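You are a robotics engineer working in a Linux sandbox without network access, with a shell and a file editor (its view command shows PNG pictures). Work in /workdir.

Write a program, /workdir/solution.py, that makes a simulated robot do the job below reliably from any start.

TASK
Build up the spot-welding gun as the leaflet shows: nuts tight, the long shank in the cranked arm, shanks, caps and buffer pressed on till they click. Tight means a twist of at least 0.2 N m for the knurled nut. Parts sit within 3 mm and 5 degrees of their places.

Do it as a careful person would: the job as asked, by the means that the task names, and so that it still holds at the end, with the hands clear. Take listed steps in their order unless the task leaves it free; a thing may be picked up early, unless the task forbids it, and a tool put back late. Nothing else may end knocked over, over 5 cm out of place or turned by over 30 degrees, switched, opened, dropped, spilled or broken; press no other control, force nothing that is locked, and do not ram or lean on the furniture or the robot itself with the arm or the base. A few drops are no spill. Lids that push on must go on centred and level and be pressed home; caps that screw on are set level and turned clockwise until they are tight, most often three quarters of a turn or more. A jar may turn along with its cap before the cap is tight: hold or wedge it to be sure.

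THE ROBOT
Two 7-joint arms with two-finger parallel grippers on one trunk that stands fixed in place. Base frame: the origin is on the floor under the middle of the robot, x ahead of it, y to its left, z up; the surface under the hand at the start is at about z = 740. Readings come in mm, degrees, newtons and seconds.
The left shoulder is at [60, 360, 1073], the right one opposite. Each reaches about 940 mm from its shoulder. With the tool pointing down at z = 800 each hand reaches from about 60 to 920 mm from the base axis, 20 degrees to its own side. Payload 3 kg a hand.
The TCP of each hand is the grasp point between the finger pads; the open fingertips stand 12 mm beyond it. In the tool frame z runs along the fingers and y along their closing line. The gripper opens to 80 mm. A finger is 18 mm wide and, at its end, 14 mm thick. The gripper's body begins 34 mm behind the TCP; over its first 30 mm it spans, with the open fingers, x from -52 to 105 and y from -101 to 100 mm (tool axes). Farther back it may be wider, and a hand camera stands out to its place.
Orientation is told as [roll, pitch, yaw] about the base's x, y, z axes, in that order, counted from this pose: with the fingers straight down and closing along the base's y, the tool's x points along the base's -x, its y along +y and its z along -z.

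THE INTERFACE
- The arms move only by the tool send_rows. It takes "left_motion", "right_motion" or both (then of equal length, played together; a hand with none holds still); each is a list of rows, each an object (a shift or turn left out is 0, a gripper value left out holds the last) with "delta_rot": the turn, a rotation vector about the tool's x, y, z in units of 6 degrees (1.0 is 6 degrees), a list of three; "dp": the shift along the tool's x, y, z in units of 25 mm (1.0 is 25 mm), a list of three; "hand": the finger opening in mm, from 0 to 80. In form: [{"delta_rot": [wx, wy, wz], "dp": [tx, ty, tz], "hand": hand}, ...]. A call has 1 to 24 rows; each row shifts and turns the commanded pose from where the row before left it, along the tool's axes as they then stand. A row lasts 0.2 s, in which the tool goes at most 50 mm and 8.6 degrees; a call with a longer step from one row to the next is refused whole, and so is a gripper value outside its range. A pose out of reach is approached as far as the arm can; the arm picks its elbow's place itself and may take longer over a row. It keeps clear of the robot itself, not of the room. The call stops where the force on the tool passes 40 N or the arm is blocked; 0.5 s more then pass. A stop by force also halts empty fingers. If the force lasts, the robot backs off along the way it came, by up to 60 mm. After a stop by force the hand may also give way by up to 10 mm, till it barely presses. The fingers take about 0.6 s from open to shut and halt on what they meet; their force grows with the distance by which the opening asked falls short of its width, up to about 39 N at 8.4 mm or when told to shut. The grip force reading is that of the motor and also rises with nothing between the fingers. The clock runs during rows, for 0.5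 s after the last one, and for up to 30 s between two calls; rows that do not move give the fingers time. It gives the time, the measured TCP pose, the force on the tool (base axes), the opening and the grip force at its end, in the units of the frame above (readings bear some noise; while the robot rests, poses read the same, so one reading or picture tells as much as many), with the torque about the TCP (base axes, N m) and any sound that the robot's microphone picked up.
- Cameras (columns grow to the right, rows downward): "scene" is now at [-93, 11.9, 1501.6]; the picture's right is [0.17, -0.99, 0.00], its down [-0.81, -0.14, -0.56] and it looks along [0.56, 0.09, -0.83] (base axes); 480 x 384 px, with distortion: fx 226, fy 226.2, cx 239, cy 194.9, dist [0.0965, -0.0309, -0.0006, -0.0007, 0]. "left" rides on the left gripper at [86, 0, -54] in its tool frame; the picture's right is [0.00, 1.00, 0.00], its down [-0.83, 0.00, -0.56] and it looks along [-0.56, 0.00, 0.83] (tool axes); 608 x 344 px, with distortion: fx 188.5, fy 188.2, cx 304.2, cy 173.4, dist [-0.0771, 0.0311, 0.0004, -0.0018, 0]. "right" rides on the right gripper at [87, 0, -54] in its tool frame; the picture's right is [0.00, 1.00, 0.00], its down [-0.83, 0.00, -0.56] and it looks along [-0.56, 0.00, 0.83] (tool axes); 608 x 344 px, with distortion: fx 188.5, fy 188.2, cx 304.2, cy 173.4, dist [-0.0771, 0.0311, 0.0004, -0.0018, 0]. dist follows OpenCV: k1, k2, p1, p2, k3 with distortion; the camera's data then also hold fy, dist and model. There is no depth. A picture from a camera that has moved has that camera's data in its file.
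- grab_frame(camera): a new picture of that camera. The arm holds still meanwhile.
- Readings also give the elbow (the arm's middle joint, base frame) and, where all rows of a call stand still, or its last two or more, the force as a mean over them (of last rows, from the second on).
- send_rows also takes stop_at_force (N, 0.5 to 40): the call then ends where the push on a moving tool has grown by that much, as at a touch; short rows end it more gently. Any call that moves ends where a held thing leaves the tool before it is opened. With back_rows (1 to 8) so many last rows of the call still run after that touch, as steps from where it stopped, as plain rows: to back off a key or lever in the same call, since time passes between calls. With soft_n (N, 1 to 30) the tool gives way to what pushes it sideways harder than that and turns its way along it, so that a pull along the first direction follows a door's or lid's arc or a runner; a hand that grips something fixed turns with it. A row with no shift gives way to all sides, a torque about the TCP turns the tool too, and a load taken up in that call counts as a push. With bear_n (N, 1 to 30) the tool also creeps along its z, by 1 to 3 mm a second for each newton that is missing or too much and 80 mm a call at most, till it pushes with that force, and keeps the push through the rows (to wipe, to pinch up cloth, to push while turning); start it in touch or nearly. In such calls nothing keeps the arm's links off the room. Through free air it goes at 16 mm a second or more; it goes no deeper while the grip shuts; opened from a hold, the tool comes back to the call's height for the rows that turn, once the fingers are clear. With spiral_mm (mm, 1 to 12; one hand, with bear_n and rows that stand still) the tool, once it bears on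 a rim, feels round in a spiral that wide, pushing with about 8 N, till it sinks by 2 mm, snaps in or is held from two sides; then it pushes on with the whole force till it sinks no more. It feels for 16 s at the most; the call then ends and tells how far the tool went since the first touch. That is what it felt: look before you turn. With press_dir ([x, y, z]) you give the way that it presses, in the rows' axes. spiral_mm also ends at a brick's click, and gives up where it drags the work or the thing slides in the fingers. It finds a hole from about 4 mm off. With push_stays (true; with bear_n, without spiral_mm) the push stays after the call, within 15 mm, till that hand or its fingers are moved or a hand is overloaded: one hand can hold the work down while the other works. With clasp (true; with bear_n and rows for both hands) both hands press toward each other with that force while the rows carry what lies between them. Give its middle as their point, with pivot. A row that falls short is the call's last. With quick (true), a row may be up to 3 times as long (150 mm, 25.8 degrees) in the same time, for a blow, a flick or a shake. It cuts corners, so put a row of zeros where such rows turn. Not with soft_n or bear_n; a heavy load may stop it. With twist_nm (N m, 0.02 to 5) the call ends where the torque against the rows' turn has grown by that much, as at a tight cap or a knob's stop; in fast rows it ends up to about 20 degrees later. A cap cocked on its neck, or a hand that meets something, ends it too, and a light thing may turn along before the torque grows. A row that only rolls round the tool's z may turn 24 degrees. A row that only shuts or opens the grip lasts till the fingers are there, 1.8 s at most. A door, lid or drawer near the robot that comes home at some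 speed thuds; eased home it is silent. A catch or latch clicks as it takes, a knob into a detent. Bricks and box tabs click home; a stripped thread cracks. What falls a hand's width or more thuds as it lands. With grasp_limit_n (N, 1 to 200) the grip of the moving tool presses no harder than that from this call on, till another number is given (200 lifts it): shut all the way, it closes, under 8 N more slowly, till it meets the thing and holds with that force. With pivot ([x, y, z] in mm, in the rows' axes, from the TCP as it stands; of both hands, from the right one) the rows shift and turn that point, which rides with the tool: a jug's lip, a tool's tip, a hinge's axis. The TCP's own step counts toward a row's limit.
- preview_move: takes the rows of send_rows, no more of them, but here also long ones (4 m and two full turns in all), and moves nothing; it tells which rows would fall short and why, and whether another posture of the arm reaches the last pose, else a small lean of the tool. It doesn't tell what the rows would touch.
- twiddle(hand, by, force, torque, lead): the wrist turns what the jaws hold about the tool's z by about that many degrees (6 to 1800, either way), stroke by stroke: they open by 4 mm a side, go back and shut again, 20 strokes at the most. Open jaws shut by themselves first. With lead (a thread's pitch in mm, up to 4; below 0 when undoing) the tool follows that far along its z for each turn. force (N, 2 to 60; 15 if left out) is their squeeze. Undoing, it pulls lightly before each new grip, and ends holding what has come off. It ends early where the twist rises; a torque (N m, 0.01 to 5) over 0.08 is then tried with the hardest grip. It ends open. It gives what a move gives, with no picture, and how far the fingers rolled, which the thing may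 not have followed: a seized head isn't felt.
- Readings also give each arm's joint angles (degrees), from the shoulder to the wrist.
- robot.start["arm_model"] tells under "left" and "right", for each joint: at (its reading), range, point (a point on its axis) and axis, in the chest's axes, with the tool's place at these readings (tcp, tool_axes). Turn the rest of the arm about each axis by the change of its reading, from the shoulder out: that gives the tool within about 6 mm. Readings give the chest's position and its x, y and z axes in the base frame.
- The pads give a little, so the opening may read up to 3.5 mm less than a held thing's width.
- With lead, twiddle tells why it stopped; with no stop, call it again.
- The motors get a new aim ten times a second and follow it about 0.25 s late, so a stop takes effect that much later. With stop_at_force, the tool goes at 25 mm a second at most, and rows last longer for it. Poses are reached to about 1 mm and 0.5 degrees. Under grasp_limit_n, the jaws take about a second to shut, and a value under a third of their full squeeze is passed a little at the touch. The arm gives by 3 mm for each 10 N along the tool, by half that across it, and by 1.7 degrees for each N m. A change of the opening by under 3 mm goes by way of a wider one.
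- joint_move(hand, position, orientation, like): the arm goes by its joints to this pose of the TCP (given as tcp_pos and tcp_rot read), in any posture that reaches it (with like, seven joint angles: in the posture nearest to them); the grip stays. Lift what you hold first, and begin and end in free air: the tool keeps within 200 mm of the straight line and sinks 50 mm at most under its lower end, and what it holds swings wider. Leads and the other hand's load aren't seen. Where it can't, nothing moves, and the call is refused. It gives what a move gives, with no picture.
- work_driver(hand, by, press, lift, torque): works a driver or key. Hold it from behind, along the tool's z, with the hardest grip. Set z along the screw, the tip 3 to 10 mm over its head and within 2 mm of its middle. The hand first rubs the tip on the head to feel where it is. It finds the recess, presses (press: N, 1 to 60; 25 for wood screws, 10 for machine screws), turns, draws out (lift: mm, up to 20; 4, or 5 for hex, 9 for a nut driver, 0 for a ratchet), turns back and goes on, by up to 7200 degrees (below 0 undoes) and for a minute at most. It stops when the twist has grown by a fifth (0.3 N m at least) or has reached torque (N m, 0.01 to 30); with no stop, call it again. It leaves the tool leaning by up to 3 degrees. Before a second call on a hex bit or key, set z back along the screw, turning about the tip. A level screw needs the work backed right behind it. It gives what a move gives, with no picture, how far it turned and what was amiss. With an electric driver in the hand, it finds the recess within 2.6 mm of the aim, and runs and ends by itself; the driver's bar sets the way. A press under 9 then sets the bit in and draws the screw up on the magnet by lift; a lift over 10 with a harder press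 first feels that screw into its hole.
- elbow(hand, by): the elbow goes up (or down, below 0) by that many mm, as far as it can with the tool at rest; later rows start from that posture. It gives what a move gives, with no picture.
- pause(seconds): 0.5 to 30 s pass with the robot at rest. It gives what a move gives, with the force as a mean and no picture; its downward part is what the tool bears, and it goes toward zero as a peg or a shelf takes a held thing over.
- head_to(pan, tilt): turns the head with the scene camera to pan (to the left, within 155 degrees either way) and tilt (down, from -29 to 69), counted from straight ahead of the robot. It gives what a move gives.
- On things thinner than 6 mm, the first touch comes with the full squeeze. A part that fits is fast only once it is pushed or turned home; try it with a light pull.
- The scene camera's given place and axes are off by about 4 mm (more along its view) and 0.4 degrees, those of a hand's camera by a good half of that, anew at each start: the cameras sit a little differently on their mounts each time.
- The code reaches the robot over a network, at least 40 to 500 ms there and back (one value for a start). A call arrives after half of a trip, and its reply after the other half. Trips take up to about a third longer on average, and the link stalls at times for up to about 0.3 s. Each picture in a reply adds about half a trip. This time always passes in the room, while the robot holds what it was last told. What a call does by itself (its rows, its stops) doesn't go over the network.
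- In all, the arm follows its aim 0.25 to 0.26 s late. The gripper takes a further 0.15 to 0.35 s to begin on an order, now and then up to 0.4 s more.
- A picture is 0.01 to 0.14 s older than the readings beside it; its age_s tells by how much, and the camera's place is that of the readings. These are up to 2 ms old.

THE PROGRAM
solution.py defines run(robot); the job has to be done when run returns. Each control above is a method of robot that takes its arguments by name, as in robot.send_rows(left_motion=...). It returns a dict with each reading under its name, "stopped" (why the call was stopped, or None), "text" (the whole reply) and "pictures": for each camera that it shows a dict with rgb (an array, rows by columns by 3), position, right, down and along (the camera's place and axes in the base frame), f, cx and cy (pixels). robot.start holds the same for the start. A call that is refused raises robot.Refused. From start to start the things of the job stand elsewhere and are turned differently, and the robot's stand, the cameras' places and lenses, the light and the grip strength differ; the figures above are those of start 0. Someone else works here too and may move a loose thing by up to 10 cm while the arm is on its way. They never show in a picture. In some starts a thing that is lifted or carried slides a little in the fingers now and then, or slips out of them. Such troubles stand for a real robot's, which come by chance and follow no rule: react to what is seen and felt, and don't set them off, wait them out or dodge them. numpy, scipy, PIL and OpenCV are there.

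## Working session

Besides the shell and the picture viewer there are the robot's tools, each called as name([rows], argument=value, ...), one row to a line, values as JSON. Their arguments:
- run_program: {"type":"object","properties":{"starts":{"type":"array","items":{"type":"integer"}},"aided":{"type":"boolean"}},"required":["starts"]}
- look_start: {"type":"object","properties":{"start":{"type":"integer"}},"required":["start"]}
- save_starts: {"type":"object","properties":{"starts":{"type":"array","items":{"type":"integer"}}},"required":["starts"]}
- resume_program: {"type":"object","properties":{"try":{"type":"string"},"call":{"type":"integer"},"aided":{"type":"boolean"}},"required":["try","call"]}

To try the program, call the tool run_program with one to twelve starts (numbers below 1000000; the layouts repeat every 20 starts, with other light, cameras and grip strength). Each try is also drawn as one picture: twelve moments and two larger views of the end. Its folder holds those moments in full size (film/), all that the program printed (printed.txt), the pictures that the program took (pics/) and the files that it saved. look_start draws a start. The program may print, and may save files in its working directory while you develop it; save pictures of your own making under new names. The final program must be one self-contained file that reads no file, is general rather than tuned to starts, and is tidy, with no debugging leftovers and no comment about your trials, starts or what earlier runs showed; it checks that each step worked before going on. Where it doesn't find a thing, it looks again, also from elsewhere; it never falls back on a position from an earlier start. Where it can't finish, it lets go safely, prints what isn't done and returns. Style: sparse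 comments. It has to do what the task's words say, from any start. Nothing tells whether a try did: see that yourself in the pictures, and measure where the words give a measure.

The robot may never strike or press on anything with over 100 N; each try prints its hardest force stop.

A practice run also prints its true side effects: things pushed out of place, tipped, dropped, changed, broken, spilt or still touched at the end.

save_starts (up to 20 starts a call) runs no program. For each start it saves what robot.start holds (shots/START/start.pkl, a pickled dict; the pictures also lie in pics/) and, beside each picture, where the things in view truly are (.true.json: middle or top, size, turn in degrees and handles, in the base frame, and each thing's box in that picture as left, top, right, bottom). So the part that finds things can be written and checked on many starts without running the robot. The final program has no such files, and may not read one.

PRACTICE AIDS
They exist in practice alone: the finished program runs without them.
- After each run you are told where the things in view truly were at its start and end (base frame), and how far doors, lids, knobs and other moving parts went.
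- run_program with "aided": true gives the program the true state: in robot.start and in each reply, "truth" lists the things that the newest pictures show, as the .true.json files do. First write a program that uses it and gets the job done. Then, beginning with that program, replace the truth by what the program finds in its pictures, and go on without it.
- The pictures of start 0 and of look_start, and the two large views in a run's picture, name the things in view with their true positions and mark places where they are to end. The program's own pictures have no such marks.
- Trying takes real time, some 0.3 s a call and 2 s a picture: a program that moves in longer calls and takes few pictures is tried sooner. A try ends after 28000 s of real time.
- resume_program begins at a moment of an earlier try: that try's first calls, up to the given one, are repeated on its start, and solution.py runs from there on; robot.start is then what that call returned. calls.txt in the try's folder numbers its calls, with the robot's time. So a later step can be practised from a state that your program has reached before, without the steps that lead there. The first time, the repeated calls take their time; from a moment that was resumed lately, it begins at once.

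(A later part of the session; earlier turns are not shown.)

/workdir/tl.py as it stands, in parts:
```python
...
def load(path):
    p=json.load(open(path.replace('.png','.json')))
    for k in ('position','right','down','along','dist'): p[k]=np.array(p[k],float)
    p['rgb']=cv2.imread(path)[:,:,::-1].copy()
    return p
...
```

```bash
cd /workdir && python lg.py 017_start46 19 v | cut -c1-200 | sed -n '40,125p' | sed -E 's/q\[[^]]*\]//'
```

```text
    [1180] l 2  t2013.3 [535.6 265.4 793.2] r[0.1 -0.1 0.0] F[-1.0 0.2 0.9] M[0.02 0.02 0.0] gap 23.0 gf 0.1  
    [1181] l 3  t2014.7 [534.4 264.8 827.5] r[0.1 -0.1 0.0] F[-0.6 -0.6 -0.4] M[0.06 -0.03 -0.01] gap 23.0 gf 0.1  
    [1182] l 13  t2018.1 [556.8 264.7 826.4] r[-0.2 -0.1 -90.6] F[0.3 -0.2 0.2] M[0.0 -0.03 0.01] gap 79.8 gf 0.0  
    [1183] pic 119 left
  register p119 host [-0.1 0.2 35.0] -1.4  <T[-0.6 0.8 -0.2] t0 y0>
    [1184] l 5 {'stop_at_force': 6} t2020.4 [561.9 264.7 809.7] r[-0.3 -0.1 -90.3] F[0.2 -0.1 -0.6] M[-0.04 0.02 -0.01] gap 79.8 gf 0.1  
    [1185] l 1  t2021.4 [561.2 264.4 810.7] r[-0.3 -0.1 -90.9] F[-0.4 -0.5 0.0] M[-0.01 0.0 -0.03] gap 79.8 gf 0.0  
    [1186] l 8 {'stop_at_force': 5} t2023.7 [560.3 265.1 791.7] r[0.2 0.0 -90.9] F[-0.1 0.1 -0.2] M[-0.03 0.0 0.04] gap 79.8 gf 0.0  
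    [1187] l 3  t2025.1 [560.3 265.2 791.8] r[0.2 0.0 -90.9] F[-0.7 0.0 0.6] M[0.02 0.01 0.02] gap 79.8 gf 0.0  
    [1188] l 5 {'grasp_limit_n': 3} t2031.6 [561.1 265.5 792.0] r[0.0 0.0 -91.0] F[0.8 0.4 -1.1] M[0.02 -0.01 -0.02] gap 73.6 gf 2.0  {'heard': 'snap pop'}
    [1189] l 3  t2032.9 [560.8 265.5 792.0] r[0.0 0.0 -90.9] F[2.6 0.7 -1.2] M[0.02 0.03 0.0] gap 73.6 gf 2.6  
    [1190] l 5 {'grasp_limit_n': 200} t2035.1 [559.6 265.5 791.6] r[0.0 0.0 -90.9] F[-1.5 -1.0 0.0] M[0.01 -0.02 0.02] gap 80.2 gf 0.2  
    [1191] l 3  t2036.5 [559.3 263.8 826.8] r[0.0 0.0 -90.9] F[0.0 0.9 0.7] M[-0.01 -0.03 -0.02] gap 80.2 gf 0.0  
  pinch 3:73.6* 200:80.2 ['pop', 'snap', 'snap', 'pop']
    [1192] l 1  t2037.6 [559.2 264.3 840.7] r[0.0 0.0 -90.9] F[-0.1 0.7 -1.0] M[-0.02 0.02 -0.01] gap 80.2 gf 0.0  
  elbow sag 79
    [1193] l elbow {'by': 200} t2038.8 [559.2 263.8 841.0] r[0.0 0.0 -90.9] F[-0.6 -0.8 -0.4] M[-0.01 0.0 -0.02] gap 80.2 gf 0.0  
    [1194] l 14  t2042.3 [551.3 264.9 822.8] r[0.1 -0.2 -0.1] F[0.7 -0.4 0.3] M[-0.02 -0.02 -0.01] gap 28.1 gf 0.1  
    [1195] l 4 {'stop_at_force': 6} t2043.9 [551.8 265.1 810.7] r[0.1 -0.1 -0.1] F[-0.3 -0.1 -0.4] M[0.0 0.01 -0.02] gap 28.1 gf 0.0  
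    [1196] l 7 {'stop_at_force': 5} t2046.0 [550.7 266.6 793.1] r[0.1 -0.1 -0.1] F[-0.2 0.3 -0.3] M[0.04 0.02 0.0] gap 28.1 gf 0.0  
    [1197] l 3  t2047.3 [550.8 266.6 793.2] r[0.1 -0.1 -0.1] F[0.4 0.1 -1.0] M[0.02 -0.02 -0.01] gap 28.1 gf 0.1  
    [1198] l 5 {'grasp_limit_n': 4} t2051.2 [550.5 265.7 793.0] r[0.0 -0.1 -0.3] F[0.3 -1.9 0.0] M[-0.02 0.02 -0.04] gap 15.6 gf 5.8  
    [1199] l 3  t2052.6 [550.5 265.7 793.0] r[0.0 -0.1 -0.3] F[0.5 -2.0 -0.8] M[-0.02 -0.01 -0.05] gap 15.6 gf 5.1  
    [1200] l 3  t2053.9 [550.5 265.6 793.0] r[0.0 -0.1 -0.2] F[-0.3 -1.1 -0.4] M[-0.02 0.0 -0.07] gap 15.5 gf 5.5  
    [1201] l 3  t2055.2 [550.4 265.6 793.0] r[0.0 -0.1 -0.2] F[-0.1 -0.3 -1.1] M[0.01 -0.04 -0.02] gap 15.5 gf 5.7  
    [1202] l 5 {'grasp_limit_n': 200} t2057.0 [550.4 265.5 793.0] r[0.0 -0.2 -0.2] F[-0.4 -0.9 -0.5] M[-0.01 0.0 0.01] gap 14.5 gf 31.1  
    [1203] l 3  t2058.3 [549.6 265.1 792.9] r[0.0 -0.2 -0.2] F[-0.6 0.5 0.2] M[-0.01 -0.04 0.0] gap 14.5 gf 30.7  
    [1204] l 3  t2059.6 [548.2 264.9 792.7] r[0.0 -0.2 -0.2] F[-0.6 0.3 0.4] M[0.03 -0.05 0.0] gap 14.5 gf 30.3  
    [1205] l 3  t2060.9 [547.3 264.8 792.6] r[0.0 -0.2 -0.2] F[0.4 1.0 -0.6] M[0.04 -0.03 0.04] gap 14.5 gf 31.1  
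    [1206] l 3  t2062.3 [546.3 264.7 792.6] r[0.0 -0.2 -0.2] F[-0.3 0.6 0.1] M[0.02 -0.05 0.01] gap 14.5 gf 31.1  
    [1207] l 3  t2063.6 [545.1 264.7 792.6] r[0.0 -0.2 -0.2] F[0.6 -0.7 0.9] M[0.0 -0.02 -0.01] gap 14.5 gf 31.0  
    [1208] l 3  t2064.9 [546.9 265.2 792.5] r[0.0 -0.1 -0.2] F[-0.2 0.1 0.1] M[-0.02 -0.01 -0.02] gap 14.5 gf 31.0  
    [1209] l 3  t2066.3 [548.0 264.8 792.5] r[0.0 -0.2 -0.2] F[-0.6 0.8 -0.5] M[0.02 -0.04 0.03] gap 14.5 gf 30.7  
    [1210] l 3  t2067.6 [548.8 265.1 792.6] r[0.0 -0.2 -0.2] F[-0.3 0.1 0.8] M[-0.01 -0.03 -0.01] gap 14.5 gf 31.0  
    [1211] l 3  t2068.9 [550.1 264.9 792.8] r[0.1 -0.2 -0.2] F[0.0 0.6 0.4] M[0.0 -0.02 0.1] gap 14.5 gf 30.7  
    [1212] l 3  t2070.3 [551.3 264.9 792.9] r[0.1 -0.1 -0.1] F[-2.0 0.7 0.3] M[0.02 0.0 0.01] gap 14.5 gf 31.1  
    [1213] l 3  t2071.6 [551.8 264.9 793.0] r[0.0 -0.1 -0.3] F[-3.1 -0.4 0.8] M[0.01 0.03 0.03] gap 14.5 gf 30.5  
    [1214] l 3  t2073.1 [552.2 264.6 793.0] r[0.0 -0.1 -0.3] F[-2.9 0.0 0.6] M[-0.02 0.04 0.0] gap 14.5 gf 30.7  
    [1215] l 3  t2074.4 [553.5 264.8 793.1] r[0.0 0.0 -0.3] F[-4.4 -1.0 1.6] M[0.0 0.07 -0.01] gap 14.5 gf 31.0  
    [1216] l 3  t2075.7 [554.0 264.6 793.2] r[0.0 -0.1 -0.3] F[-3.5 -0.6 2.2] M[0.01 0.06 0.0] gap 14.5 gf 31.0  
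    [1217] l 3  t2077.0 [554.3 264.6 793.2] r[0.0 -0.1 -0.3] F[-3.1 -0.9 2.2] M[-0.02 0.06 -0.04] gap 14.5 gf 31.0  
    [1218] l 3  t2078.3 [554.5 264.4 793.1] r[0.0 -0.1 -0.3] F[-4.0 -0.9 1.6] M[-0.04 0.06 -0.01] gap 14.5 gf 30.2  
    [1219] l 3  t2079.7 [555.0 264.3 793.1] r[0.0 -0.1 -0.3] F[-4.9 0.4 1.9] M[-0.02 0.07 -0.03] gap 14.5 gf 30.8  
    [1220] l 3  t2081.0 [556.0 264.3 793.2] r[0.0 0.0 -0.4] F[-6.8 -0.8 2.9] M[-0.01 0.09 -0.11] gap 14.5 gf 31.0  
    [1221] l 3  t2082.3 [556.1 264.2 793.2] r[0.0 0.0 -0.3] F[-0.1 -1.0 0.3] M[0.02 0.12 -0.04] gap 14.5 gf 31.2  
    [1222] l 2  t2083.8 [556.1 264.2 793.2] r[0.0 0.0 -0.3] F[-0.5 0.4 -0.3] M[-0.01 -0.02 -0.05] gap 28.6 gf 0.2  
    [1223] l 3  t2085.2 [556.1 265.4 823.5] r[0.0 0.0 -0.3] F[0.8 -0.4 -0.5] M[0.01 0.0 -0.01] gap 28.6 gf 0.1  
 !reseat long shank 4:15.6 200:14.5 ['pop', 'snap', 'snap', 'pop']
    [1224] l 1  t2086.2 [556.3 265.6 839.9] r[0.0 0.1 -0.3] F[-0.5 0.2 0.1] M[-0.02 0.0 -0.01] gap 28.6 gf 0.0  
    [1225] l 14  t2089.8 [556.9 264.3 825.6] r[0.1 0.0 -90.0] F[-0.3 0.0 0.1] M[-0.03 0.02 0.02] gap 79.1 gf 0.0  
    [1226] pic 120 left
  register p120 host [-0.1 0.3 35.0] -2.2  <T[-0.9 1.2 -0.2] t0 y0>
    [1227] l 5 {'stop_at_force': 6} t2092.1 [564.9 263.9 810.9] r[0.1 0.0 -89.9] F[2.0 -0.7 0.5] M[0.0 -0.02 0.0] gap 79.1 gf 0.0  
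    [1228] l 1  t2093.1 [563.8 264.9 811.0] r[0.1 0.0 -91.5] F[-0.3 0.6 -0.3] M[-0.02 0.01 -0.03] gap 79.1 gf 0.0  
    [1229] l 1  t2094.0 [563.6 264.8 812.0] r[0.1 0.0 -91.9] F[0.2 0.2 0.4] M[0.01 -0.01 0.01] gap 79.1 gf 0.1  
    [1230] l 8 {'stop_at_force': 5} t2096.4 [563.2 263.2 790.3] r[0.1 0.0 -92.0] F[0.1 -0.4 0.1] M[0.03 -0.01 -0.03] gap 79.1 gf 0.0  
    [1231] l 3  t2097.7 [563.3 263.3 790.4] r[0.1 0.0 -91.9] F[-0.4 -0.5 -0.2] M[0.0 0.02 -0.01] gap 79.1 gf 0.0  
    [1232] l 5 {'grasp_limit_n': 3} t2104.2 [562.9 263.6 790.5] r[0.0 0.2 -92.1] F[0.0 -0.4 0.1] M[0.07 0.09 -0.01] gap 73.9 gf 2.3  
    [1233] l 5 {'grasp_limit_n': 6} t2106.0 [562.9 263.6 790.5] r[-0.1 0.2 -92.1] F[0.3 -0.2 0.4] M[-0.01 0.05 0.05] gap 73.7 gf 5.7  
    [1234] l 5 {'grasp_limit_n': 9} t2107.7 [562.9 263.7 790.6] r[-0.2 0.2 -92.1] F[1.3 -0.3 0.1] M[-0.03 0.07 0.04] gap 73.3 gf 9.0  
    [1235] l 5 {'grasp_limit_n': 12} t2109.4 [562.9 263.7 790.6] r[-0.2 -0.3 -92.0] F[1.0 0.4 0.3] M[-0.01 0.1 0.01] gap 73.5 gf 11.8  
    [1236] l 5 {'grasp_limit_n': 15} t2111.2 [563.1 263.7 790.9] r[-0.3 -0.3 -92.0] F[0.7 0.6 1.3] M[0.0 0.07 0.02] gap 73.4 gf 15.1  
    [1237] l 5 {'grasp_limit_n': 18} t2112.8 [563.1 263.6 790.8] r[-0.2 -0.2 -92.0] F[0.8 0.1 0.4] M[-0.07 0.19 0.05] gap 73.3 gf 18.7  
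    [1238] l 3  t2114.2 [562.7 263.7 790.8] r[-0.2 -0.2 -91.9] F[2.6 1.6 -0.8] M[-0.05 0.21 0.07] gap 73.1 gf 18.2  
    [1239] l 3  t2115.6 [562.4 263.9 790.4] r[-0.1 -0.2 -91.8] F[2.6 0.7 -0.1] M[-0.01 0.19 0.11] gap 73.1 gf 18.6  
    [1240] l 3  t2116.9 [561.8 263.9 790.5] r[-0.1 -0.1 -91.7] F[3.8 1.1 0.2] M[0.04 0.2 0.2] gap 73.1 gf 18.5  
    [1241] l 5 {'grasp_limit_n': 200} t2119.0 [561.0 263.8 790.5] r[-0.2 -0.1 -92.2] F[-0.2 1.1 0.0] M[0.03 0.0 0.0] gap 80.0 gf 0.1  
    [1242] l 3  t2120.3 [560.0 264.1 825.8] r[-0.2 -0.1 -92.2] F[-0.5 0.2 -0.4] M[0.01 -0.01 -0.01] gap 80.0 gf 0.1  
  pinch 3:73.9 6:73.7 9:73.3 12:73.5 15:73.4 18:73.3 200:80.0 ['pop', 'snap', 'snap', 'pop']
    [1243] l 1  t2121.4 [559.5 264.4 840.5] r[-0.1 -0.1 -92.2] F[0.3 0.5 -1.0] M[0.0 -0.04 -0.05] gap 80.0 gf 0.1  
    [1244] l 14  t2125.0 [551.7 265.5 823.1] r[-0.1 -0.2 0.0] F[0.5 -0.1 -0.7] M[-0.01 0.04 -0.01] gap 28.0 gf 0.0  
    [1245] l 4 {'stop_at_force': 6} t2126.6 [551.1 265.3 811.5] r[-0.1 -0.2 0.0] F[-0.6 0.2 0.5] M[0.02 -0.02 0.0] gap 28.0 gf 0.0  
    [1246] l 8 {'stop_at_force': 5} t2128.9 [551.2 264.0 792.7] r[-0.1 -0.2 0.0] F[1.0 -0.6 0.5] M[0.0 -0.02 0.0] gap 28.0 gf 0.0  
    [1247] l 3  t2130.3 [551.2 264.0 792.9] r[-0.1 -0.2 0.0] F[0.6 -0.2 0.2] M[0.01 0.0 -0.02] gap 28.0 gf 0.1  
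    [1248] l 5 {'grasp_limit_n': 4} t2133.2 [551.0 264.2 792.7] r[-0.1 -0.2 0.0] F[0.0 1.1 -0.3] M[0.03 -0.04 0.05] gap 15.2 gf 6.0  
    [1249] l 3  t2134.6 [551.0 264.2 792.7] r[-0.1 -0.2 0.0] F[-0.7 1.1 0.2] M[0.04 -0.07 0.04] gap 15.2 gf 6.1  
    [1250] l 3  t2135.9 [550.7 264.4 792.6] r[-0.1 -0.2 0.0] F[-2.8 -0.3 -0.1] M[0.03 0.03 0.02] gap 15.2 gf 5.9  
    [1251] l 3  t2137.2 [550.7 264.5 792.6] r[-0.1 -0.2 0.0] F[-1.1 0.0 -0.8] M[-0.01 -0.01 0.01] gap 15.1 gf 5.5  
    [1252] l 3  t2138.7 [550.7 264.4 792.5] r[-0.1 -0.2 0.0] F[-1.5 -0.6 -0.4] M[0.02 0.01 -0.02] gap 15.1 gf 5.1  
    [1253] l 3  t2140.0 [550.7 264.4 792.5] r[-0.1 -0.2 0.0] F[-1.7 0.3 0.4] M[0.01 0.0 0.01] gap 15.1 gf 6.0  
    [1254] l 3  t2141.3 [550.4 264.5 792.5] r[-0.1 -0.2 0.0] F[0.5 0.2 0.8] M[0.01 0.0 -0.01] gap 15.1 gf 5.2  
    [1255] l 5 {'grasp_limit_n': 200} t2143.1 [550.3 264.5 792.4] r[-0.1 -0.3 0.0] F[0.5 0.4 -0.4] M[-0.02 -0.04 0.0] gap 15.2 gf 31.0  
    [1256] l 3  t2144.4 [548.2 264.5 791.9] r[-0.1 -0.3 0.0] F[-1.3 1.2 0.4] M[-0.01 0.0 0.02] gap 15.2 gf 30.7  
    [1257] l 3  t2145.7 [547.0 264.8 792.3] r[-0.1 -0.3 -0.1] F[-0.3 -0.7 0.0] M[-0.02 -0.03 -0.06] gap 15.2 gf 30.5  
    [1258] l 3  t2147.0 [545.9 264.6 791.8] r[-0.1 -0.2 0.0] F[-0.2 0.2 0.1] M[0.0 -0.02 0.03] gap 15.2 gf 30.7  
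    [1259] l 3  t2148.4 [546.7 264.9 792.1] r[-0.1 -0.3 0.0] F[0.0 0.2 0.1] M[0.02 -0.01 0.03] gap 15.2 gf 30.4  
```

```bash
cd /workdir && python - <<'E'
import pickle
for s,ps in ((46,range(112,127)),(44,range(109,121)),(41,range(212,220))):
  for i in ps:
    try: d=pickle.load(open(f'runs/017_start{s}/p{i:03d}.pkl','rb'))
    except: continue
    print(s,i,[(t['name'],t['centre'],t.get('tilt'),t.get('yaw')) for t in d['truth'] if any(w in t['name'] for w in ('cap','shank','tip','electrode'))])
print([t['name'] for t in d['truth']])
E
cat runs/017_start46/printed.txt | head -20; ls runs/017_start46 | grep -v '^p[0-9]'
```

```text
46 112 []
46 113 []
46 114 []
46 115 []
46 116 []
46 117 []
46 118 []
46 119 []
46 120 []
46 121 []
46 122 []
46 123 []
46 124 []
46 125 []
46 126 []
44 109 [('short electrode shank', [412.0, 265.0, 785.0], 90, 90.0)]
44 110 [('short electrode shank', [412.0, 265.0, 785.0], 90, 90.0)]
44 111 [('short electrode shank', [411.0, 265.0, 785.0], 90, 90.0)]
44 112 [('short electrode shank', [411.0, 265.0, 785.0], 90, 90.0)]
44 113 []
44 114 []
44 115 []
44 116 []
44 117 []
44 118 []
44 119 []
44 120 []
41 212 []
41 213 []
41 214 []
41 215 []
41 216 []
41 217 []
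41 218 []
41 219 []
['straight copper arm', 'black clamp plate', 'thrust washer', 'cranked moving arm', 'large pivot bush', 'spacer sleeve', 'green side plate', 'small link bush', 'link pin', 'braided copper shunt', 'knurled nut', 'knurled nut', 'knurled nut', 'knurled nut', 'knurled nut', 'rubber buffer']
Stopped: the hands cannot get at the cap. Not fitted: cap.
calls.txt
film
film.png
items.pkl
log.txt
pics
printed.txt
scene3.pkl
solution.py
survey.pkl
```

```bash
cd /workdir && cat x9.py; for s in 23 24 30 33; do echo == $s; grep -n "heard\|^STEP\|^ *[A-Za-z!]" runs/016_start$s/log.txt | sed -E 's/q\[[^]]*\]//' | awk '/STEP 1[6-9]/{f=1} f' | cut -c1-190 | head -70; done
```

```text
HOLDS['cranked arm']=[((*CRANK_STUD,30),across(151),7.6,7,0)]
DROPS.update({'short shank':(1,),'long shank':(1,),'cap':(1,)})
def elbow_drop(arm):
    T=arm.pose; e=np.array(arm.reply[arm.name+'_elbow']); return e
def ladder(arm,limits,tag):
    out=[]
    for n in limits:
        arm.sounds.clear()
        arm.send([arm.aim]*3,0,grasp_limit_n=n); arm.send([arm.aim]*3)
        out.append('%d:%.1f/%.0f%s'%(n,arm.gap,arm.reply[arm.name+'_gripper_force'],''.join(' '+s for s in arm.sounds)))
    log(' !ladder',tag,' | '.join(out),'F',r1(arm.force))
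def pinch_pose(station,part,step):
    bench=station.bench; seat=bench.seat(step)
    socket=bench.fitted(step.host).pose@(FIXED_SOCKET if step.host=='straight arm' else MOVING_SOCKET)
    front,back=part.shape.points[:,2].max()+2,(inv(seat)@socket)[2,3]-8.7
    opening=min(80,front-back+10)
    middle=apply(seat,(0,0,back-max(2.3,(opening-front+back)/2)+opening/2))
    return [((pitch/28)**2,tool_pose(middle,heading(seat[:3,2])-90+half,pitch)@shift(0,0,-6)) for half in (0,180) for pitch in PITCHES[:7]],opening,front-back-2
def pinch(station,part,step,limits,tag,again=(3,6)):
    tools,opening,width=pinch_pose(station,part,step)
    arm,tool,_=best_hand(station,tools,opening,(0,),part)
    k=[i for i,t in enumerate(tools) if t[1] is tool][0]
    station.travel(arm,shift(0,0,35)@tool,opening)
    station.register(arm.look(),step.host)
    tool=pinch_pose(station,part,step)[0][k][1]
    arm.sounds.clear()
    ok=come_down(arm,tool,20)
    log(' !pinch',tag,'width %.1f'%width,'down',ok,arm.sounds,'F',r1(arm.force))
    ladder(arm,limits,tag)
    arm.sounds.clear(); arm.send([arm.aim]*4,opening)
    if again:
        log(' !opened',arm.sounds); ladder(arm,again,'again'); arm.sounds.clear(); arm.send([arm.aim]*4,opening)
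    arm.send([arm.aim],grasp_limit_n=200); arm.nudge(35*Z); log(' !left',arm.sounds)
    return arm
def close_truth(arm,tag):
    arm.look(); log(' !truth',tag,[(t['name'].split()[0],t['centre'],t['tilt']) for t in SP[0].truth if 'electrode' in t['name'] or 'link' in t['name']])
def _mf(station,arm,part,step):
    if step.host!='gun' and step.fixing=='click':
        part.pose=station.bench.seat(step); log(' !after push',station.sounds)
        arm=pinch(station,part,step,(3,5,7,9,12,16,25,39) if step.name=='cap' else (2,4,6,10,20),step.name); part.pose=station.bench.seat(step); part.step=step
        close_truth(arm,'pinched'); return True
    return _mf0(station,arm,part,step)
_mf0=make_fast; make_fast=_mf
def side_push(station,part,step,way):
    seat=station.bench.seat(step); host=station.bench.fitted(step.host).pose
    d=host[:3,0] if way=='x' else -Z
    p=apply(seat,(0,0,9))-d*(8+3)
    tools=[(0,tool_pose(p-9*d*(way=='x'),heading(host[:3,0])+y)@shift(0,0,-12+(5 if way=='x' else 0))) for y in (0,180)]
    arm,tool,_=best_hand(station,tools,0,(0,),part)
    station.travel(arm,shift(0,0,30)@tool,0); come_down(arm,tool); rest=arm.inch(); arm.sounds.clear(); out=[]
    for i in range(16):
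        f=-(arm.inch(0.7*d)-rest)@d; out.append('%.1f/%.1f%s'%((arm.pose-tool)[:3,3]@d,f,''.join(arm.sounds)))
        if arm.sounds or f>14: break
    log(' !side',way,' '.join(out)); arm.sounds.clear(); arm.inch(-3*d,-3*d); arm.nudge(30*Z); log(' !left',arm.sounds); close_truth(arm,'after side')
def pull(station,part,step,z,limit,back):
    seat=station.bench.seat(step); d=seat[:3,2]
    tools=[(0,tool_pose(apply(seat,(0,0,z)),heading(d)+y)@shift(0,0,-8)) for y in (0,180)]
    arm,tool,_=best_hand(station,tools,16,(10,),part)
    station.travel(arm,shift(0,0,30)@tool,26); come_down(arm,tool); arm.settle(tool); rest=arm.inch(); arm.sounds.clear()
    arm.send([arm.aim]*5,0,grasp_limit_n=limit); log(' !gripped',limit,arm.gap,arm.sounds,r1((arm.force-rest)@seat[:3,:3])); arm.sounds.clear(); out=[]
    p0=arm.pose[:3,3].copy()
    def st(s):
        f=(arm.inch(s*d)-rest)@seat[:3,:3]; out.append('%.1f/%s%s'%((arm.pose[:3,3]-p0)@d,r1(f),''.join(arm.sounds))); h=list(arm.sounds); arm.sounds.clear(); return h,f[2]
    for i in range(14):
        h,f=st(0.8)
        if h or (arm.pose[:3,3]-p0)@d>back: break
    while (arm.pose[:3,3]-p0)@d<back and len(out)<24: st(0.8)
    out.append('BACK')
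    for i in range(16):
        if st(-0.8)[1]>6 and (arm.pose[:3,3]-p0)@d<3: break
    arm.ease(rest); log(' !pull',' '.join(out)); arm.send([arm.aim]*3,26); arm.send([arm.aim],grasp_limit_n=200); arm.nudge(30*Z); log(' !left',arm.sounds)
def el(arm,tag):
    a=(r1(arm.joints),r1(arm.reply[arm.name+'_elbow']),SP[0].clock)
    try: arm.call('elbow',by=150)
    except Exception as e: log(' !elbow refused',e)
    log(' !elbow',tag,arm.name,a,'->',r1(arm.joints),r1(arm.reply[arm.name+'_elbow']),SP[0].clock,r1(arm.pose[:3,3]),arm.reply['text'][:150].replace('\n',' '))
_take0=take
def take(station,grip):
    ok=_take0(station,grip)
    if ok and grip.part.name=='cranked arm':
        a=grip.arm; m0=None; a.nudge(40*Z); F=[];M=[]
        for i in range(8): a.inch(); F.append(a.force); M.append(a.reply[a.name+'_moment'])
        F,M=np.mean(F,0),np.mean(M,0); c=a.pose[:3,3]+1000*np.array([-M[1]/F[2],M[0]/F[2],0])
        log(' !com',r1(F),r1(1000*M),r1(apply(inv(a.pose@grip.held),c)),'gap',a.gap)
    return ok
def safe(f):
    def g(*a,**k):
        try: return f(*a,**k)
        except Exception: log(' !error',traceback.format_exc()[-400:].replace('\n',' '))
    return g
side_push,pull,el,close_truth=map(safe,(side_push,pull,el,close_truth))
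def _run(robot):
    st=Station(robot); st.survey(); b=st.bench
    for a in st.arms: el(a,'after survey')
    for k in (0,4,6,7,8,9,16,17,18,19):
        build(st,STEPS[k])
        if k in (6,9):
            for a in st.arms: el(a,'')
    step=STEPS[18]; part=[p for p in b.parts if p.step is step][0]
    side_push(st,part,step,'x'); pinch(st,part,step,(3,6,9,12,20,39),'after side x',(3,))
    side_push(st,part,step,'z'); pinch(st,part,step,(3,6,9,12,20,39),'after side z',(3,))
    pull(st,part,step,8,30,1.0); pinch(st,part,step,(3,6,9,12,20,39),'after pull',(3,))
    pull(st,part,step,8,30,5.0); pinch(st,part,step,(3,6,9,12,20,39),'after long pull',(3,))
    for a in st.arms: st.park(a); el(a,'parked')
    for a in st.arms: st.unwind(a); el(a,'unwound')
== 23
969:STEP 16 short shank t891.7 pic75
970: choose 4.3 fit L0/11 y0 short shank [446.7 -104.5 756.1] t89 1s
976:  approach p76 q0.83 off [0.2 0.1 0.0] -0.5 
983:  take gap 14.7/16.0 q0.77  <T[-0.2 0.6 0.0] t90>
987:  register p78 host [-6.8 -99.8 35.0] 0.2  <T[0.7 -0.2 0.3] t0 y-0>
988:  hold p78 True [0.0 0.0 0.0] [0.0 0.0 0.0]  <T[0.2 0.1 -0.2] t90>
1015:  push calls 12 at [-0.8 0.6 0.4] drop 1 misses  [] pitch 0
1018: !after push []
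1022:  register p79 host [-6.3 -99.6 35.0] 0.8  <T[0.2 0.4 0.3] t0 y0>
1025: !pinch short shank width 46.0 down True [] F [-0.3 0.2 0.6]
1028:    [616] l 3 {'grasp_limit_n': 4} t954.8 [455.6 313.3 790.4] r[-0.1 10.0 -89.8] F[0.4 0.2 0.7] M[0.0 -0.04 -0.01] gap 46.1 gf 3.5  {'heard': 'snap'}
1036: !ladder short shank 2:47.4/2 | 4:46.0/5 snap | 6:46.0/7 | 10:46.1/11 | 20:45.5/22 F [-0.7 0.3 -0.8]
1038: !opened []
1043: !ladder again 3:46.0/3 | 6:46.1/7 F [-0.3 -0.4 0.6]
1047: !left []
1049: !truth pinched [('small', [608.0, 132.0, 792.0], 1), ('link', [608.0, 132.0, 792.0], 1), ('short', [460.0, 315.0, 785.0], 90), ('long', [454.0, -151.0, 756.0], 90)]
1050:STEP 17 long shank t977.8 pic80
1051: choose 1.3 fit L0/0 y0 long shank [453.8 -151.5 756.1] t89 <T[0.2 0.5 -0.1] t90> 0s
1055:  approach p81 q0.79 off [0.8 0.1 -0.1] -0.2 
1061:  take gap 15.0/16.0 q0.81 
1065:  register p83 host [-0.9 1.0 35.0] -1.1  <T[-0.8 0.2 0.3] t1 y0>
1066:  hold p83 True [0.0 0.0 0.0] [0.0 0.0 0.0]  <T[-0.9 1.0 0.0] t90>
1092:  push calls 11 at [0.4 0.2 1.2] drop 1 misses  [] pitch 0
1095: !after push []
1098:  register p84 host [-1.0 0.7 35.0] -2.3  <T[0.8 0.7 0.3] t0 y0>
1102: !pinch long shank width 60.0 down True [] F [0.3 0.0 1.0]
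1113: !ladder long shank 2:64.6/2 | 4:64.0/4 | 6:63.7/6 | 10:62.7/9 | 20:60.7/18 F [0.7 0.1 0.7]
1115: !opened []
1116:    [676] l 3 {'grasp_limit_n': 3} t1047.3 [571.0 313.5 790.5] r[0.0 0.0 -92.1] F[-0.1 0.6 0.3] M[0.0 0.04 0.03] gap 59.3 gf 1.6  {'heard': 'snap'}
1120: !ladder again 3:59.3/1 snap | 6:59.2/6 F [0.1 1.3 0.2]
1124: !left []
1126: !truth pinched [('small', [608.0, 131.0, 793.0], 4), ('link', [608.0, 131.0, 794.0], 6), ('short', [460.0, 315.0, 785.0], 90), ('long', [566.0, 315.0, 785.0], 90)]
1127:STEP 18 cap t1054.5 pic85
1128: choose 1.5 fit L0/0 y0 cap [451.2 -201.5 756.0] t89 0s
1132:  approach p86 q0.55 off [1.0 0.3 0.0] 2.5 
1140:  take gap 15.2/16.0 q0.63  <T[-1.0 0.1 -0.2] t90>
1144:  register p88 host [-6.7 -99.9 35.0] 0.5  <T[0.2 -0.1 0.3] t0 y1>
1145:  hold p88 True [0.0 0.0 0.0] [0.0 0.0 0.0]  <T[-0.4 -0.0 -0.7] t90>
1168:  push calls 10 at [-0.8 0.4 1.7] drop 1 misses  [] pitch 0
1171: !after push []
1175:  register p89 host [-6.2 -99.7 35.0] 0.8  <T[0.4 0.4 0.3] t0 y0>
1179: !pinch cap width 60.9 down True [] F [1.0 0.2 0.1]
1188:    [725] l 3 {'grasp_limit_n': 12} t1116.9 [463.6 313.5 790.1] r[0.2 10.0 -89.5] F[0.4 0.1 -0.4] M[0.0 -0.03 -0.04] gap 60.2 gf 11.2  {'heard': 'snap pop'}
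1196: !ladder cap 3:61.6/3 | 5:61.4/5 | 7:61.4/6 | 9:61.3/9 | 12:60.2/10 snap pop | 16:60.2/13 | 25:59.9/22 | 39:59.9/22 F [-1.6 0.0 0.5]
1197:    [733] l 4  t1126.8 [463.7 313.5 790.0] r[0.2 10.0 -89.5] F[0.0 -0.6 -0.9] M[-0.02 -0.02 0.02] gap 72.8 gf 0.0  {'heard': 'snap'}
1198: !opened ['snap']
1203: !ladder again 3:60.5/2 | 6:60.4/6 F [-0.5 0.6 0.3]
1207: !left []
1209: !truth pinched [('small', [608.0, 131.0, 793.0], 4), ('link', [608.0, 131.0, 794.0], 6), ('short', [461.0, 315.0, 785.0], 90), ('domed', [483.0, 315.0, 785.0], 90)]
1210:STEP 19 cap t1139.7 pic90
1211: choose 1.9 fit L0/0 y0 cap [449.4 -248.6 755.9] t89 <T[33.6 563.6 29.1] t90> 0s
1215:  approach p91 q0.66 off [0.5 0.0 0.0] 0.3 
1221:  take gap 15.3/16.0 q0.71 
1225:  register p93 host [-1.0 1.3 35.0] -2.3  <T[-0.8 0.7 0.3] t0 y0>
1226:  hold p93 True [0.0 0.0 0.0] [0.0 0.0 0.0]  <T[-35.4 -0.4 -14.8] t90>
1251:  push calls 10 at [0.2 0.7 1.5] drop 1 misses  [] pitch 0
1254: !after push []
1257:  register p94 host [-1.2 0.9 35.0] -2.8  <T[0.9 -0.3 0.3] t0 y-0>
1261: !pinch cap width 74.9 down True [] F [-0.4 -0.2 -0.1]
1278: !ladder cap 3:59.6/3 | 5:59.9/5 | 7:59.5/7 | 9:59.3/8 | 12:59.3/12 | 16:59.5/13 | 25:59.2/22 | 39:59.2/22 F [0.1 -0.1 2.9]
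1280: !opened []
1285: !ladder again 3:60.0/4 | 6:60.0/4 F [0.1 0.4 -0.4]
1289: !left []
1291: !truth pinched [('small', [608.0, 132.0, 792.0], 1), ('link', [608.0, 132.0, 792.0], 1), ('short', [461.0, 315.0, 785.0], 90), ('domed', [483.0, 315.0, 785.0], 90)]
1305:    [812] l 3  t1242.5 [480.9 330.1 792.2] r[-0.1 0.1 -89.1] F[1.7 6.7 0.0] M[-0.01 -0.03 -0.06] gap 0.1 gf 17.7  {'heard': 'pop'}
1306: !side x 0.4/0.1 1.3/-0.7 1.3/0.2 2.1/-0.2 2.1/0.2 2.9/3.0 2.9/6.9 2.9/6.1 4.6/6.9pop
1309: !left []
1311: !truth after side [('small', [608.0, 132.0, 792.0], 1), ('link', [608.0, 132.0, 792.0], 1), ('short', [462.0, 315.0, 784.0], 94), ('domed', [483.0, 315.0, 783.0], 94)]
1315:  register p97 host [-6.1 -99.7 35.0] 0.7  <T[0.3 0.5 0.3] t0 y0>
1318: !pinch after side x width 60.9 down True [] F [0.1 0.1 -0.2]
== 24
551:STEP 16 short shank t643.3 pic59
552: choose 2.2 fit L0/0 y7 short shank [363.1 -193.1 756.2] t89 0s
557:  approach p60 q0.75 off [0.5 -0.2 0.0] -0.1 
564:  take gap 14.7/16.0 q0.65  <T[-2.4 0.2 0.6] t90>
568:  register p62 host [-6.8 -99.7 35.0] 0.2  <T[-0.9 -0.2 0.4] t0 y-0>
569:  hold p62 True [0.0 0.0 0.0] [0.0 0.0 0.0] 
596:  push calls 11 at [0.1 0.1 1.5] drop 1 misses  [] pitch 0
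599: !after push []
603:  register p63 host [-6.0 -99.9 35.0] 0.8  <T[-0.9 0.5 0.4] t0 y0>
606: !pinch short shank width 46.0 down True [] F [0.7 -0.4 -0.4]
607:    [380] l 3 {'grasp_limit_n': 2} t714.9 [405.6 264.6 791.4] r[-0.1 9.9 -89.6] F[0.1 0.0 -0.8] M[0.02 -0.06 -0.04] gap 45.9 gf 3.4  {'heard': 'snap'}
617: !ladder short shank 2:45.9/4 snap | 4:45.9/3 | 6:45.9/4 | 10:45.9/10 | 20:45.8/20 F [-0.8 0.4 -0.1]
619: !opened []
624: !ladder again 3:46.1/5 | 6:46.1/4 F [-0.8 0.1 -0.4]
628: !left []
630: !truth pinched [('small', [558.0, 82.0, 792.0], 1), ('link', [558.0, 82.0, 792.0], 0), ('short', [410.0, 265.0, 785.0], 90)]
631:STEP 17 long shank t744.9 pic64
632: choose 1.4 fit L0/0 y7 long shank [377.1 -238.6 756.1] t89 0s
636:  approach p65 q0.73 off [0.2 0.1 -0.1] -0.4 
641:  take gap 14.6/16.0 q0.71 
645:  register p67 host [-0.7 0.6 35.0] -1.8  <T[-3.0 0.6 0.4] t1 y1>
646:  hold p67 True [0.0 0.0 0.0] [0.0 0.0 0.0] 
673:  push calls 11 at [-0.2 0.2 1.3] drop 1 misses  [] pitch 0
676: !after push []
679:  register p68 host [-0.7 0.1 35.0] -1.5  <T[-1.0 0.5 0.4] t0 y-1>
682: !pinch long shank width 60.0 down True [] F [-0.5 -0.3 0.0]
683:    [430] l 3 {'grasp_limit_n': 2} t805.8 [517.6 266.0 791.1] r[0.0 0.0 -91.7] F[0.5 0.5 0.7] M[-0.01 0.01 0.07] gap 59.6 gf 2.9  {'heard': 'snap'}
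693: !ladder long shank 2:59.6/3 snap | 4:59.6/2 | 6:59.5/6 | 10:59.3/10 | 20:59.0/20 F [0.6 -0.1 -1.0]
695: !opened []
700: !ladder again 3:59.2/4 | 6:59.2/5 F [0.6 0.3 0.2]
704: !left []
706: !truth pinched [('small', [558.0, 82.0, 792.0], 0), ('link', [558.0, 82.0, 792.0], 0), ('short', [410.0, 265.0, 785.0], 90)]
707:STEP 18 cap t835.9 pic69
708: choose 1.8 fit L0/0 y8 cap [381.0 -288.8 755.8] t89 0s
712:  approach p70 q0.50 off [1.2 1.1 -0.0] -0.2 
719:  take gap 14.9/16.0 q0.63 
723:  register p72 host [-6.6 -100.0 35.0] 0.3  <T[-1.5 -0.0 0.4] t0 y-0>
724:  hold p72 True [0.0 0.0 0.0] [0.0 0.0 0.0] 
741:    [470] l 3  t875.3 [433.8 265.0 791.9] r[-0.2 0.0 0.7] F[0.6 0.0 -1.3] M[0.02 0.0 0.0] gap 14.9 gf 34.1  {'heard': 'pop'}
747:    [473] l 3  t879.7 [432.7 265.3 792.9] r[-0.2 -0.2 0.7] F[2.8 1.6 1.0] M[0.0 -0.03 0.01] gap 14.9 gf 33.8  {'heard': 'snap'}
753:  push calls 13 at [0.2 -0.2 1.6] drop 1 misses  ['pop', 'snap'] pitch 0
756: !after push ['pop', 'snap']
760:  register p73 host [-6.0 -100.0 35.0] 0.8  <T[-0.9 0.6 0.4] t0 y0>
764: !pinch cap width 60.9 down True [] F [-0.7 -0.7 0.1]
765:    [484] l 3 {'grasp_limit_n': 3} t902.6 [413.7 264.3 791.5] r[0.1 10.2 -89.6] F[1.2 -0.3 -0.1] M[-0.02 0.0 0.02] gap 60.2 gf 3.6  {'heard': 'snap'}
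781: !ladder cap 3:60.2/4 snap | 5:60.2/4 | 7:60.2/6 | 9:60.2/7 | 12:60.2/13 | 16:60.2/17 | 25:60.0/20 | 39:60.0/33 F [0.2 0.5 0.0]
783: !opened []
788: !ladder again 3:60.4/4 | 6:60.4/4 F [-0.1 0.5 -1.1]
792: !left []
794: !truth pinched [('small', [558.0, 82.0, 792.0], 0), ('link', [558.0, 82.0, 792.0], 0), ('short', [411.0, 265.0, 785.0], 90)]
795:STEP 19 cap t941.4 pic74
796: choose 2.8 fit L0/-5 y8 cap [385.6 -335.6 755.9] t89 0s
800:  approach p75 q0.66 off [-0.0 0.9 0.0] 2.2 
806:  take gap 15.0/16.0 q0.59 
810:  register p77 host [-0.2 1.1 35.0] -1.5  <T[-3.0 1.0 0.4] t0 y1>
811:  hold p77 True [0.0 0.0 0.0] [0.0 0.0 0.0] 
833:  push calls 9 at [0.9 0.1 1.6] drop 1 misses  [] pitch 0
836: !after push []
839:  register p78 host [-0.2 0.0 35.0] -1.0  <T[-1.2 0.7 0.4] t0 y0>
842: !pinch cap width 74.9 down True [] F [-0.4 -0.8 0.5]
843:    [538] l 3 {'grasp_limit_n': 3} t1001.9 [510.1 265.0 791.5] r[-0.1 0.4 -91.4] F[0.1 -0.3 0.5] M[0.03 0.05 0.02] gap 73.3 gf 3.2  {'heard': 'snap'}
859: !ladder cap 3:73.3/4 snap | 5:73.3/4 | 7:73.1/7 | 9:73.1/6 | 12:73.1/13 | 16:73.1/17 | 25:73.0/20 | 39:72.8/34 F [0.6 -0.3 0.1]
861: !opened []
866: !ladder again 3:73.1/4 | 6:73.1/3 F [-0.8 -0.3 -0.1]
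870: !left []
872: !truth pinched [('small', [557.0, 82.0, 793.0], 0), ('link', [558.0, 82.0, 793.0], 0), ('short', [411.0, 265.0, 785.0], 90)]
885:    [575] l 3  t1062.2 [430.3 280.7 792.0] r[-0.1 0.0 -89.4] F[1.4 2.5 0.8] M[0.01 0.0 -0.07] gap 0.0 gf 25.1  {'heard': 'pop'}
886: !side x 0.2/0.0 1.3/-0.7 2.2/-0.5 3.1/-0.5 3.6/-0.8 3.8/1.8 3.8/2.2 5.1/2.1pop
889: !left []
891: !truth after side [('small', [557.0, 82.0, 793.0], 0), ('link', [558.0, 82.0, 793.0], 0), ('short', [412.0, 265.0, 784.0], 94)]
== 30
570:STEP 16 short shank t613.1 pic58
571: choose 4.1 fit L0/11 y0 short shank [547.5 -4.7 756.9] t89 1s
575:  approach p59 q0.81 off [0.4 -0.2 0.0] 0.2 
583:  take gap 14.8/16.0 q0.73 
587:  register p61 host [-6.6 -99.8 35.0] -0.5  <T[-0.4 0.3 -0.1] t0 y-0>
588:  hold p61 True [0.0 0.0 0.0] [0.0 0.0 0.0] 
619:  push calls 14 at [-1.1 0.2 1.5] drop 1 misses  [] pitch 0
622: !after push []
626:  register p62 host [-6.9 -100.0 35.0] 0.8  <T[-0.5 -0.0 -0.1] t0 y0>
635: !pinch short shank width 46.0 down True [] F [0.0 0.6 -0.2]
638:    [401] l 3 {'grasp_limit_n': 4} t682.6 [555.6 416.8 790.6] r[0.1 10.2 90.8] F[-0.1 0.4 0.1] M[0.01 0.01 0.0] gap 46.1 gf 3.0  {'heard': 'snap'}
646: !ladder short shank 2:47.0/1 | 4:46.1/3 snap | 6:46.2/5 | 10:46.2/11 | 20:45.8/16 F [-1.2 -0.5 0.2]
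648: !opened []
653: !ladder again 3:46.1/3 | 6:46.3/6 F [-0.3 0.1 0.0]
657: !left []
659: !truth pinched [('small', [708.0, 232.0, 792.0], 0), ('link', [708.0, 232.0, 792.0], 0)]
660:STEP 17 long shank t708.1 pic63
661: choose 1.2 fit L0/0 y0 long shank [554.6 -51.7 756.7] t89 0s
665:  approach p64 q0.78 off [0.9 -0.4 -0.0] -0.1 
671:  take gap 14.6/16.0 q0.77 
675:  register p66 host [-0.1 1.0 35.0] -1.3  <T[-1.3 1.4 -0.1] t1 y0>
676:  hold p66 True [0.0 0.0 0.0] [0.0 0.0 0.0] 
703:  push calls 12 at [0.2 0.8 1.2] drop 1 misses  [] pitch 0
706: !after push []
710:  register p67 host [-1.1 0.5 35.0] -2.4  <T[-0.4 0.0 -0.1] t0 y-1>
714: !pinch long shank width 60.0 down True [] F [-0.2 -0.5 0.3]
723:    [459] l 3 {'grasp_limit_n': 20} t777.8 [670.5 416.5 793.1] r[0.1 10.0 87.8] F[-1.3 -0.8 3.8] M[-0.06 0.03 0.03] gap 59.0 gf 15.5  {'heard': 'snap'}
725: !ladder long shank 2:62.3/2 | 4:62.2/2 | 6:61.3/4 | 10:59.2/10 | 20:59.0/16 snap F [-0.3 0.1 2.5]
727: !opened []
732: !ladder again 3:58.9/3 | 6:58.9/6 F [-0.2 -0.7 -0.2]
736: !left []
738: !truth pinched [('small', [708.0, 230.0, 794.0], 7), ('link', [708.0, 231.0, 794.0], 7)]
739:STEP 18 cap t795.3 pic68
740: choose 1.5 fit L0/0 y0 cap [552.0 -101.7 756.5] t89 0s
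744:  approach p69 q0.61 off [1.6 0.1 0.0] 0.6 
750:  take gap 14.9/16.0 q0.69 
754:  register p71 host [-6.6 -99.9 35.0] 0.4  <T[-1.1 0.3 -0.1] t0 y-0>
755:  hold p71 True [0.0 0.0 0.0] [0.0 0.0 0.0] 
781:  push calls 10 at [-0.7 0.5 1.3] drop 1 misses  [] pitch 0
784: !after push []
788:  register p72 host [-7.0 -100.1 35.0] 0.8  <T[-0.5 -0.1 -0.1] t0 y0>
792: !pinch cap width 60.9 down True [] F [0.8 -0.1 0.0]
801:    [512] l 3 {'grasp_limit_n': 12} t865.0 [562.4 417.3 790.9] r[0.1 10.0 90.5] F[0.4 -0.1 0.7] M[-0.03 -0.02 -0.02] gap 60.3 gf 11.0  {'heard': 'snap'}
809: !ladder cap 3:61.6/4 | 5:61.6/4 | 7:61.0/7 | 9:61.0/8 | 12:60.3/10 snap | 16:60.0/16 | 25:59.9/27 | 39:59.9/26 F [0.3 0.0 -0.5]
811: !opened []
816: !ladder again 3:60.3/5 | 6:60.3/5 F [0.1 0.0 -0.9]
820: !left []
822: !truth pinched [('small', [708.0, 230.0, 794.0], 7), ('link', [708.0, 231.0, 794.0], 7)]
823:STEP 19 cap t890.3 pic73
824: choose 1.7 fit L0/0 y0 cap [550.1 -148.9 756.4] t89 0s
828:  approach p74 q0.69 off [0.8 -0.1 0.0] 0.2 
835:  take gap 14.9/16.0 q0.74 
839:  register p76 host [-0.4 1.3 35.0] -2.1  <T[-1.7 1.5 -0.1] t0 y0>
840:  hold p76 True [0.0 0.0 0.0] [0.0 0.0 0.0] 
862:  push calls 9 at [1.0 1.3 1.4] drop 1 misses  [] pitch 0
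865: !after push []
869:  register p77 host [-1.4 1.0 35.0] -2.4  <T[-0.9 -0.3 -0.1] t0 y-1>
873: !pinch cap width 74.9 down True [] F [0.0 -0.1 -1.4]
890: !ladder cap 3:59.7/3 | 5:59.7/3 | 7:59.6/7 | 9:59.6/8 | 12:59.6/11 | 16:59.5/16 | 25:59.1/26 | 39:59.1/26 F [0.6 0.5 -0.1]
892: !opened []
897: !ladder again 3:59.9/3 | 6:59.9/5 F [-0.2 -0.1 1.1]
901: !left []
903: !truth pinched [('small', [708.0, 232.0, 792.0], 0), ('link', [708.0, 232.0, 792.0], 0)]
920:    [602] l 3  t1011.2 [580.1 430.7 792.7] r[0.0 0.1 -89.3] F[0.7 5.0 -0.2] M[0.02 -0.05 -0.06] gap 0.0 gf 18.5  {'heard': 'pop'}
921: !side x -0.1/1.5 1.1/1.1 2.5/1.1 2.5/0.3 3.4/1.0 3.7/2.1 3.9/3.6 3.9/4.3 3.9/6.4 5.4/5.6pop
924: !left []
926: !truth after side [('small', [708.0, 232.0, 792.0], 0), ('link', [708.0, 232.0, 792.0], 0)]
931:  register p80 host [-7.1 -100.0 35.0] 0.6  <T[-0.7 -0.2 -0.1] t0 y0>
935: !pinch after side x width 60.9 down True [] F [0.2 0.4 0.2]
948: !ladder after side x 3:61.1/3 | 6:60.8/6 | 9:60.3/8 | 12:60.3/11 | 20:60.0/16 | 39:59.8/26 F [-3.0 -2.0 0.6]
== 33
516:STEP 16 short shank t589.4 pic54
517: choose 4.7 fit L0/11 y0 short shank [547.0 -154.0 756.2] t89 1s
523:  approach p55 q0.82 off [0.2 -0.4 0.0] -0.3 
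530:  take gap 14.2/16.0 q0.72 
534:  register p57 host [-6.7 -99.9 35.0] 0.0  <T[0.4 -0.3 0.2] t0 y-0>
535:  hold p57 True [0.0 0.0 0.0] [0.0 0.0 0.0] 
562:  push calls 12 at [-0.2 0.3 1.0] drop 1 misses  [] pitch 0
565: !after push []
568:  register p58 host [-5.9 -100.1 35.0] 0.7  <T[0.4 0.4 0.2] t0 y0>
571: !pinch short shank width 46.0 down True [] F [-0.2 0.7 0.2]
572:    [356] l 3 {'grasp_limit_n': 2} t658.6 [556.5 263.5 790.5] r[-0.1 0.3 -89.7] F[-0.5 0.8 0.6] M[0.0 -0.02 0.0] gap 46.4 gf 2.8  {'heard': 'snap'}
582: !ladder short shank 2:46.4/2 snap | 4:46.4/2 | 6:46.4/6 | 10:46.1/10 | 20:45.8/20 F [-1.1 -0.2 0.7]
584: !opened []
589: !ladder again 3:46.3/3 | 6:46.3/6 F [-0.5 0.4 0.1]
593: !left []
595: !truth pinched [('small', [708.0, 82.0, 792.0], 0), ('link', [708.0, 82.0, 792.0], 0)]
596:STEP 17 long shank t688.1 pic59
597: choose 1.6 fit L0/0 y0 long shank [554.3 -201.0 756.2] t89 0s
601:  approach p60 q0.73 off [0.6 -0.4 -0.0] -0.1 
607:  take gap 14.9/16.0 q0.78 
611:  register p62 host [0.5 0.9 35.0] -0.6  <T[-1.2 1.0 0.2] t1 y1>
612:  hold p62 True [0.0 0.0 0.0] [0.0 0.0 0.0] 
640:  push calls 12 at [0.4 0.6 1.5] drop 1 misses  [] pitch 0
643: !after push []
646:  register p63 host [0.9 1.0 35.0] -0.7  <T[2.6 1.4 0.2] t0 y-2>
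651: !pinch long shank width 60.0 down True [] F [0.4 0.3 -0.2]
662: !ladder long shank 2:36.2/3 | 4:36.2/3 | 6:36.0/5 | 10:35.8/9 | 20:35.2/20 F [2.7 -1.4 -0.2]
664: !opened []
669: !ladder again 3:36.2/3 | 6:36.0/5 F [0.3 0.5 -0.9]
673: !left []
675: !truth pinched [('small', [708.0, 85.0, 795.0], 11), ('link', [708.0, 85.0, 796.0], 13)]
676:STEP 18 cap t781.1 pic64
677: choose 3.1 fit L-10/0 y0 cap [551.6 -251.0 756.1] t89 0s
681:  approach p65 q0.64 off [1.3 -0.3 0.0] 1.0 
686:  take gap 15.4/16.0 q0.67 
690:  register p67 host [-6.8 -99.7 35.0] 0.2  <T[0.4 -0.4 0.2] t0 y-0>
691:  hold p67 True [0.0 0.0 0.0] [0.0 0.0 0.0] 
716:  push calls 11 at [-0.6 0.4 0.8] drop 1 misses  [] pitch 10
719: !after push []
722:  register p68 host [-6.0 -100.1 35.0] 0.7  <T[0.4 0.3 0.2] t0 y0>
725: !pinch cap width 60.9 down True [] F [-0.1 0.7 0.2]
734:    [465] l 3 {'grasp_limit_n': 12} t850.3 [563.1 264.0 790.8] r[0.0 0.0 -89.8] F[-1.2 -0.4 0.0] M[-0.02 0.0 -0.07] gap 60.4 gf 11.2  {'heard': 'snap'}
742: !ladder cap 3:61.5/5 | 5:61.5/5 | 7:61.5/5 | 9:61.4/8 | 12:60.4/11 snap | 16:60.3/15 | 25:59.8/26 | 39:59.8/26 F [-0.8 0.6 -0.2]
744: !opened []
749: !ladder again 3:60.1/3 | 6:60.1/5 F [0.0 1.2 0.5]
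753: !left []
755: !truth pinched [('small', [708.0, 85.0, 795.0], 11), ('link', [708.0, 85.0, 796.0], 13)]
756:STEP 19 cap t877.1 pic69
757: choose 5.6 fit L-9/-5 y0 cap [549.5 -298.1 755.8] t89 2s
761:  approach p70 q0.65 off [0.7 -0.1 0.0] 1.5 
766:  take gap 14.9/16.0 q0.59 
770:  register p72 host [1.0 0.8 35.0] 2.8  <T[-1.2 0.9 0.2] t0 y0>
771: !hold p72 True [4.5 -0.1 9.9] [-0.0 56.8 -0.2] 
772: !bring failed gap 14.9
773: !set_down
779: !search cap [424.7 -124.3 749.3]
787: !review 3 last p75 forgot [] found ['cap [430.4 -132.5 747.9] t89'] missing []
788: choose 1.2 fit L0/0 y-107 cap [430.4 -132.5 747.9] t89 0s
791:  approach p76 q0.58 off [-0.0 -0.2 0.0] 6.7 
797:  take gap 15.1/16.0 q0.57 
801:  register p78 host [1.1 0.8 35.0] 3.2  <T[-0.7 0.8 0.2] t0 y-0>
802:  hold p78 True [0.0 0.0 0.0] [0.0 0.0 0.0] 
825:  push calls 10 at [0.6 -0.5 1.0] drop 1 misses  [] pitch 0
828: !after push []
829:Traceback (most recent call last):
830:  File "solution.py", line 2330, in run
831:    try: _run(r)
833:  File "solution.py", line 2430, in _run
834:    build(st,STEPS[k])
836:  File "solution.py", line 2263, in g
```

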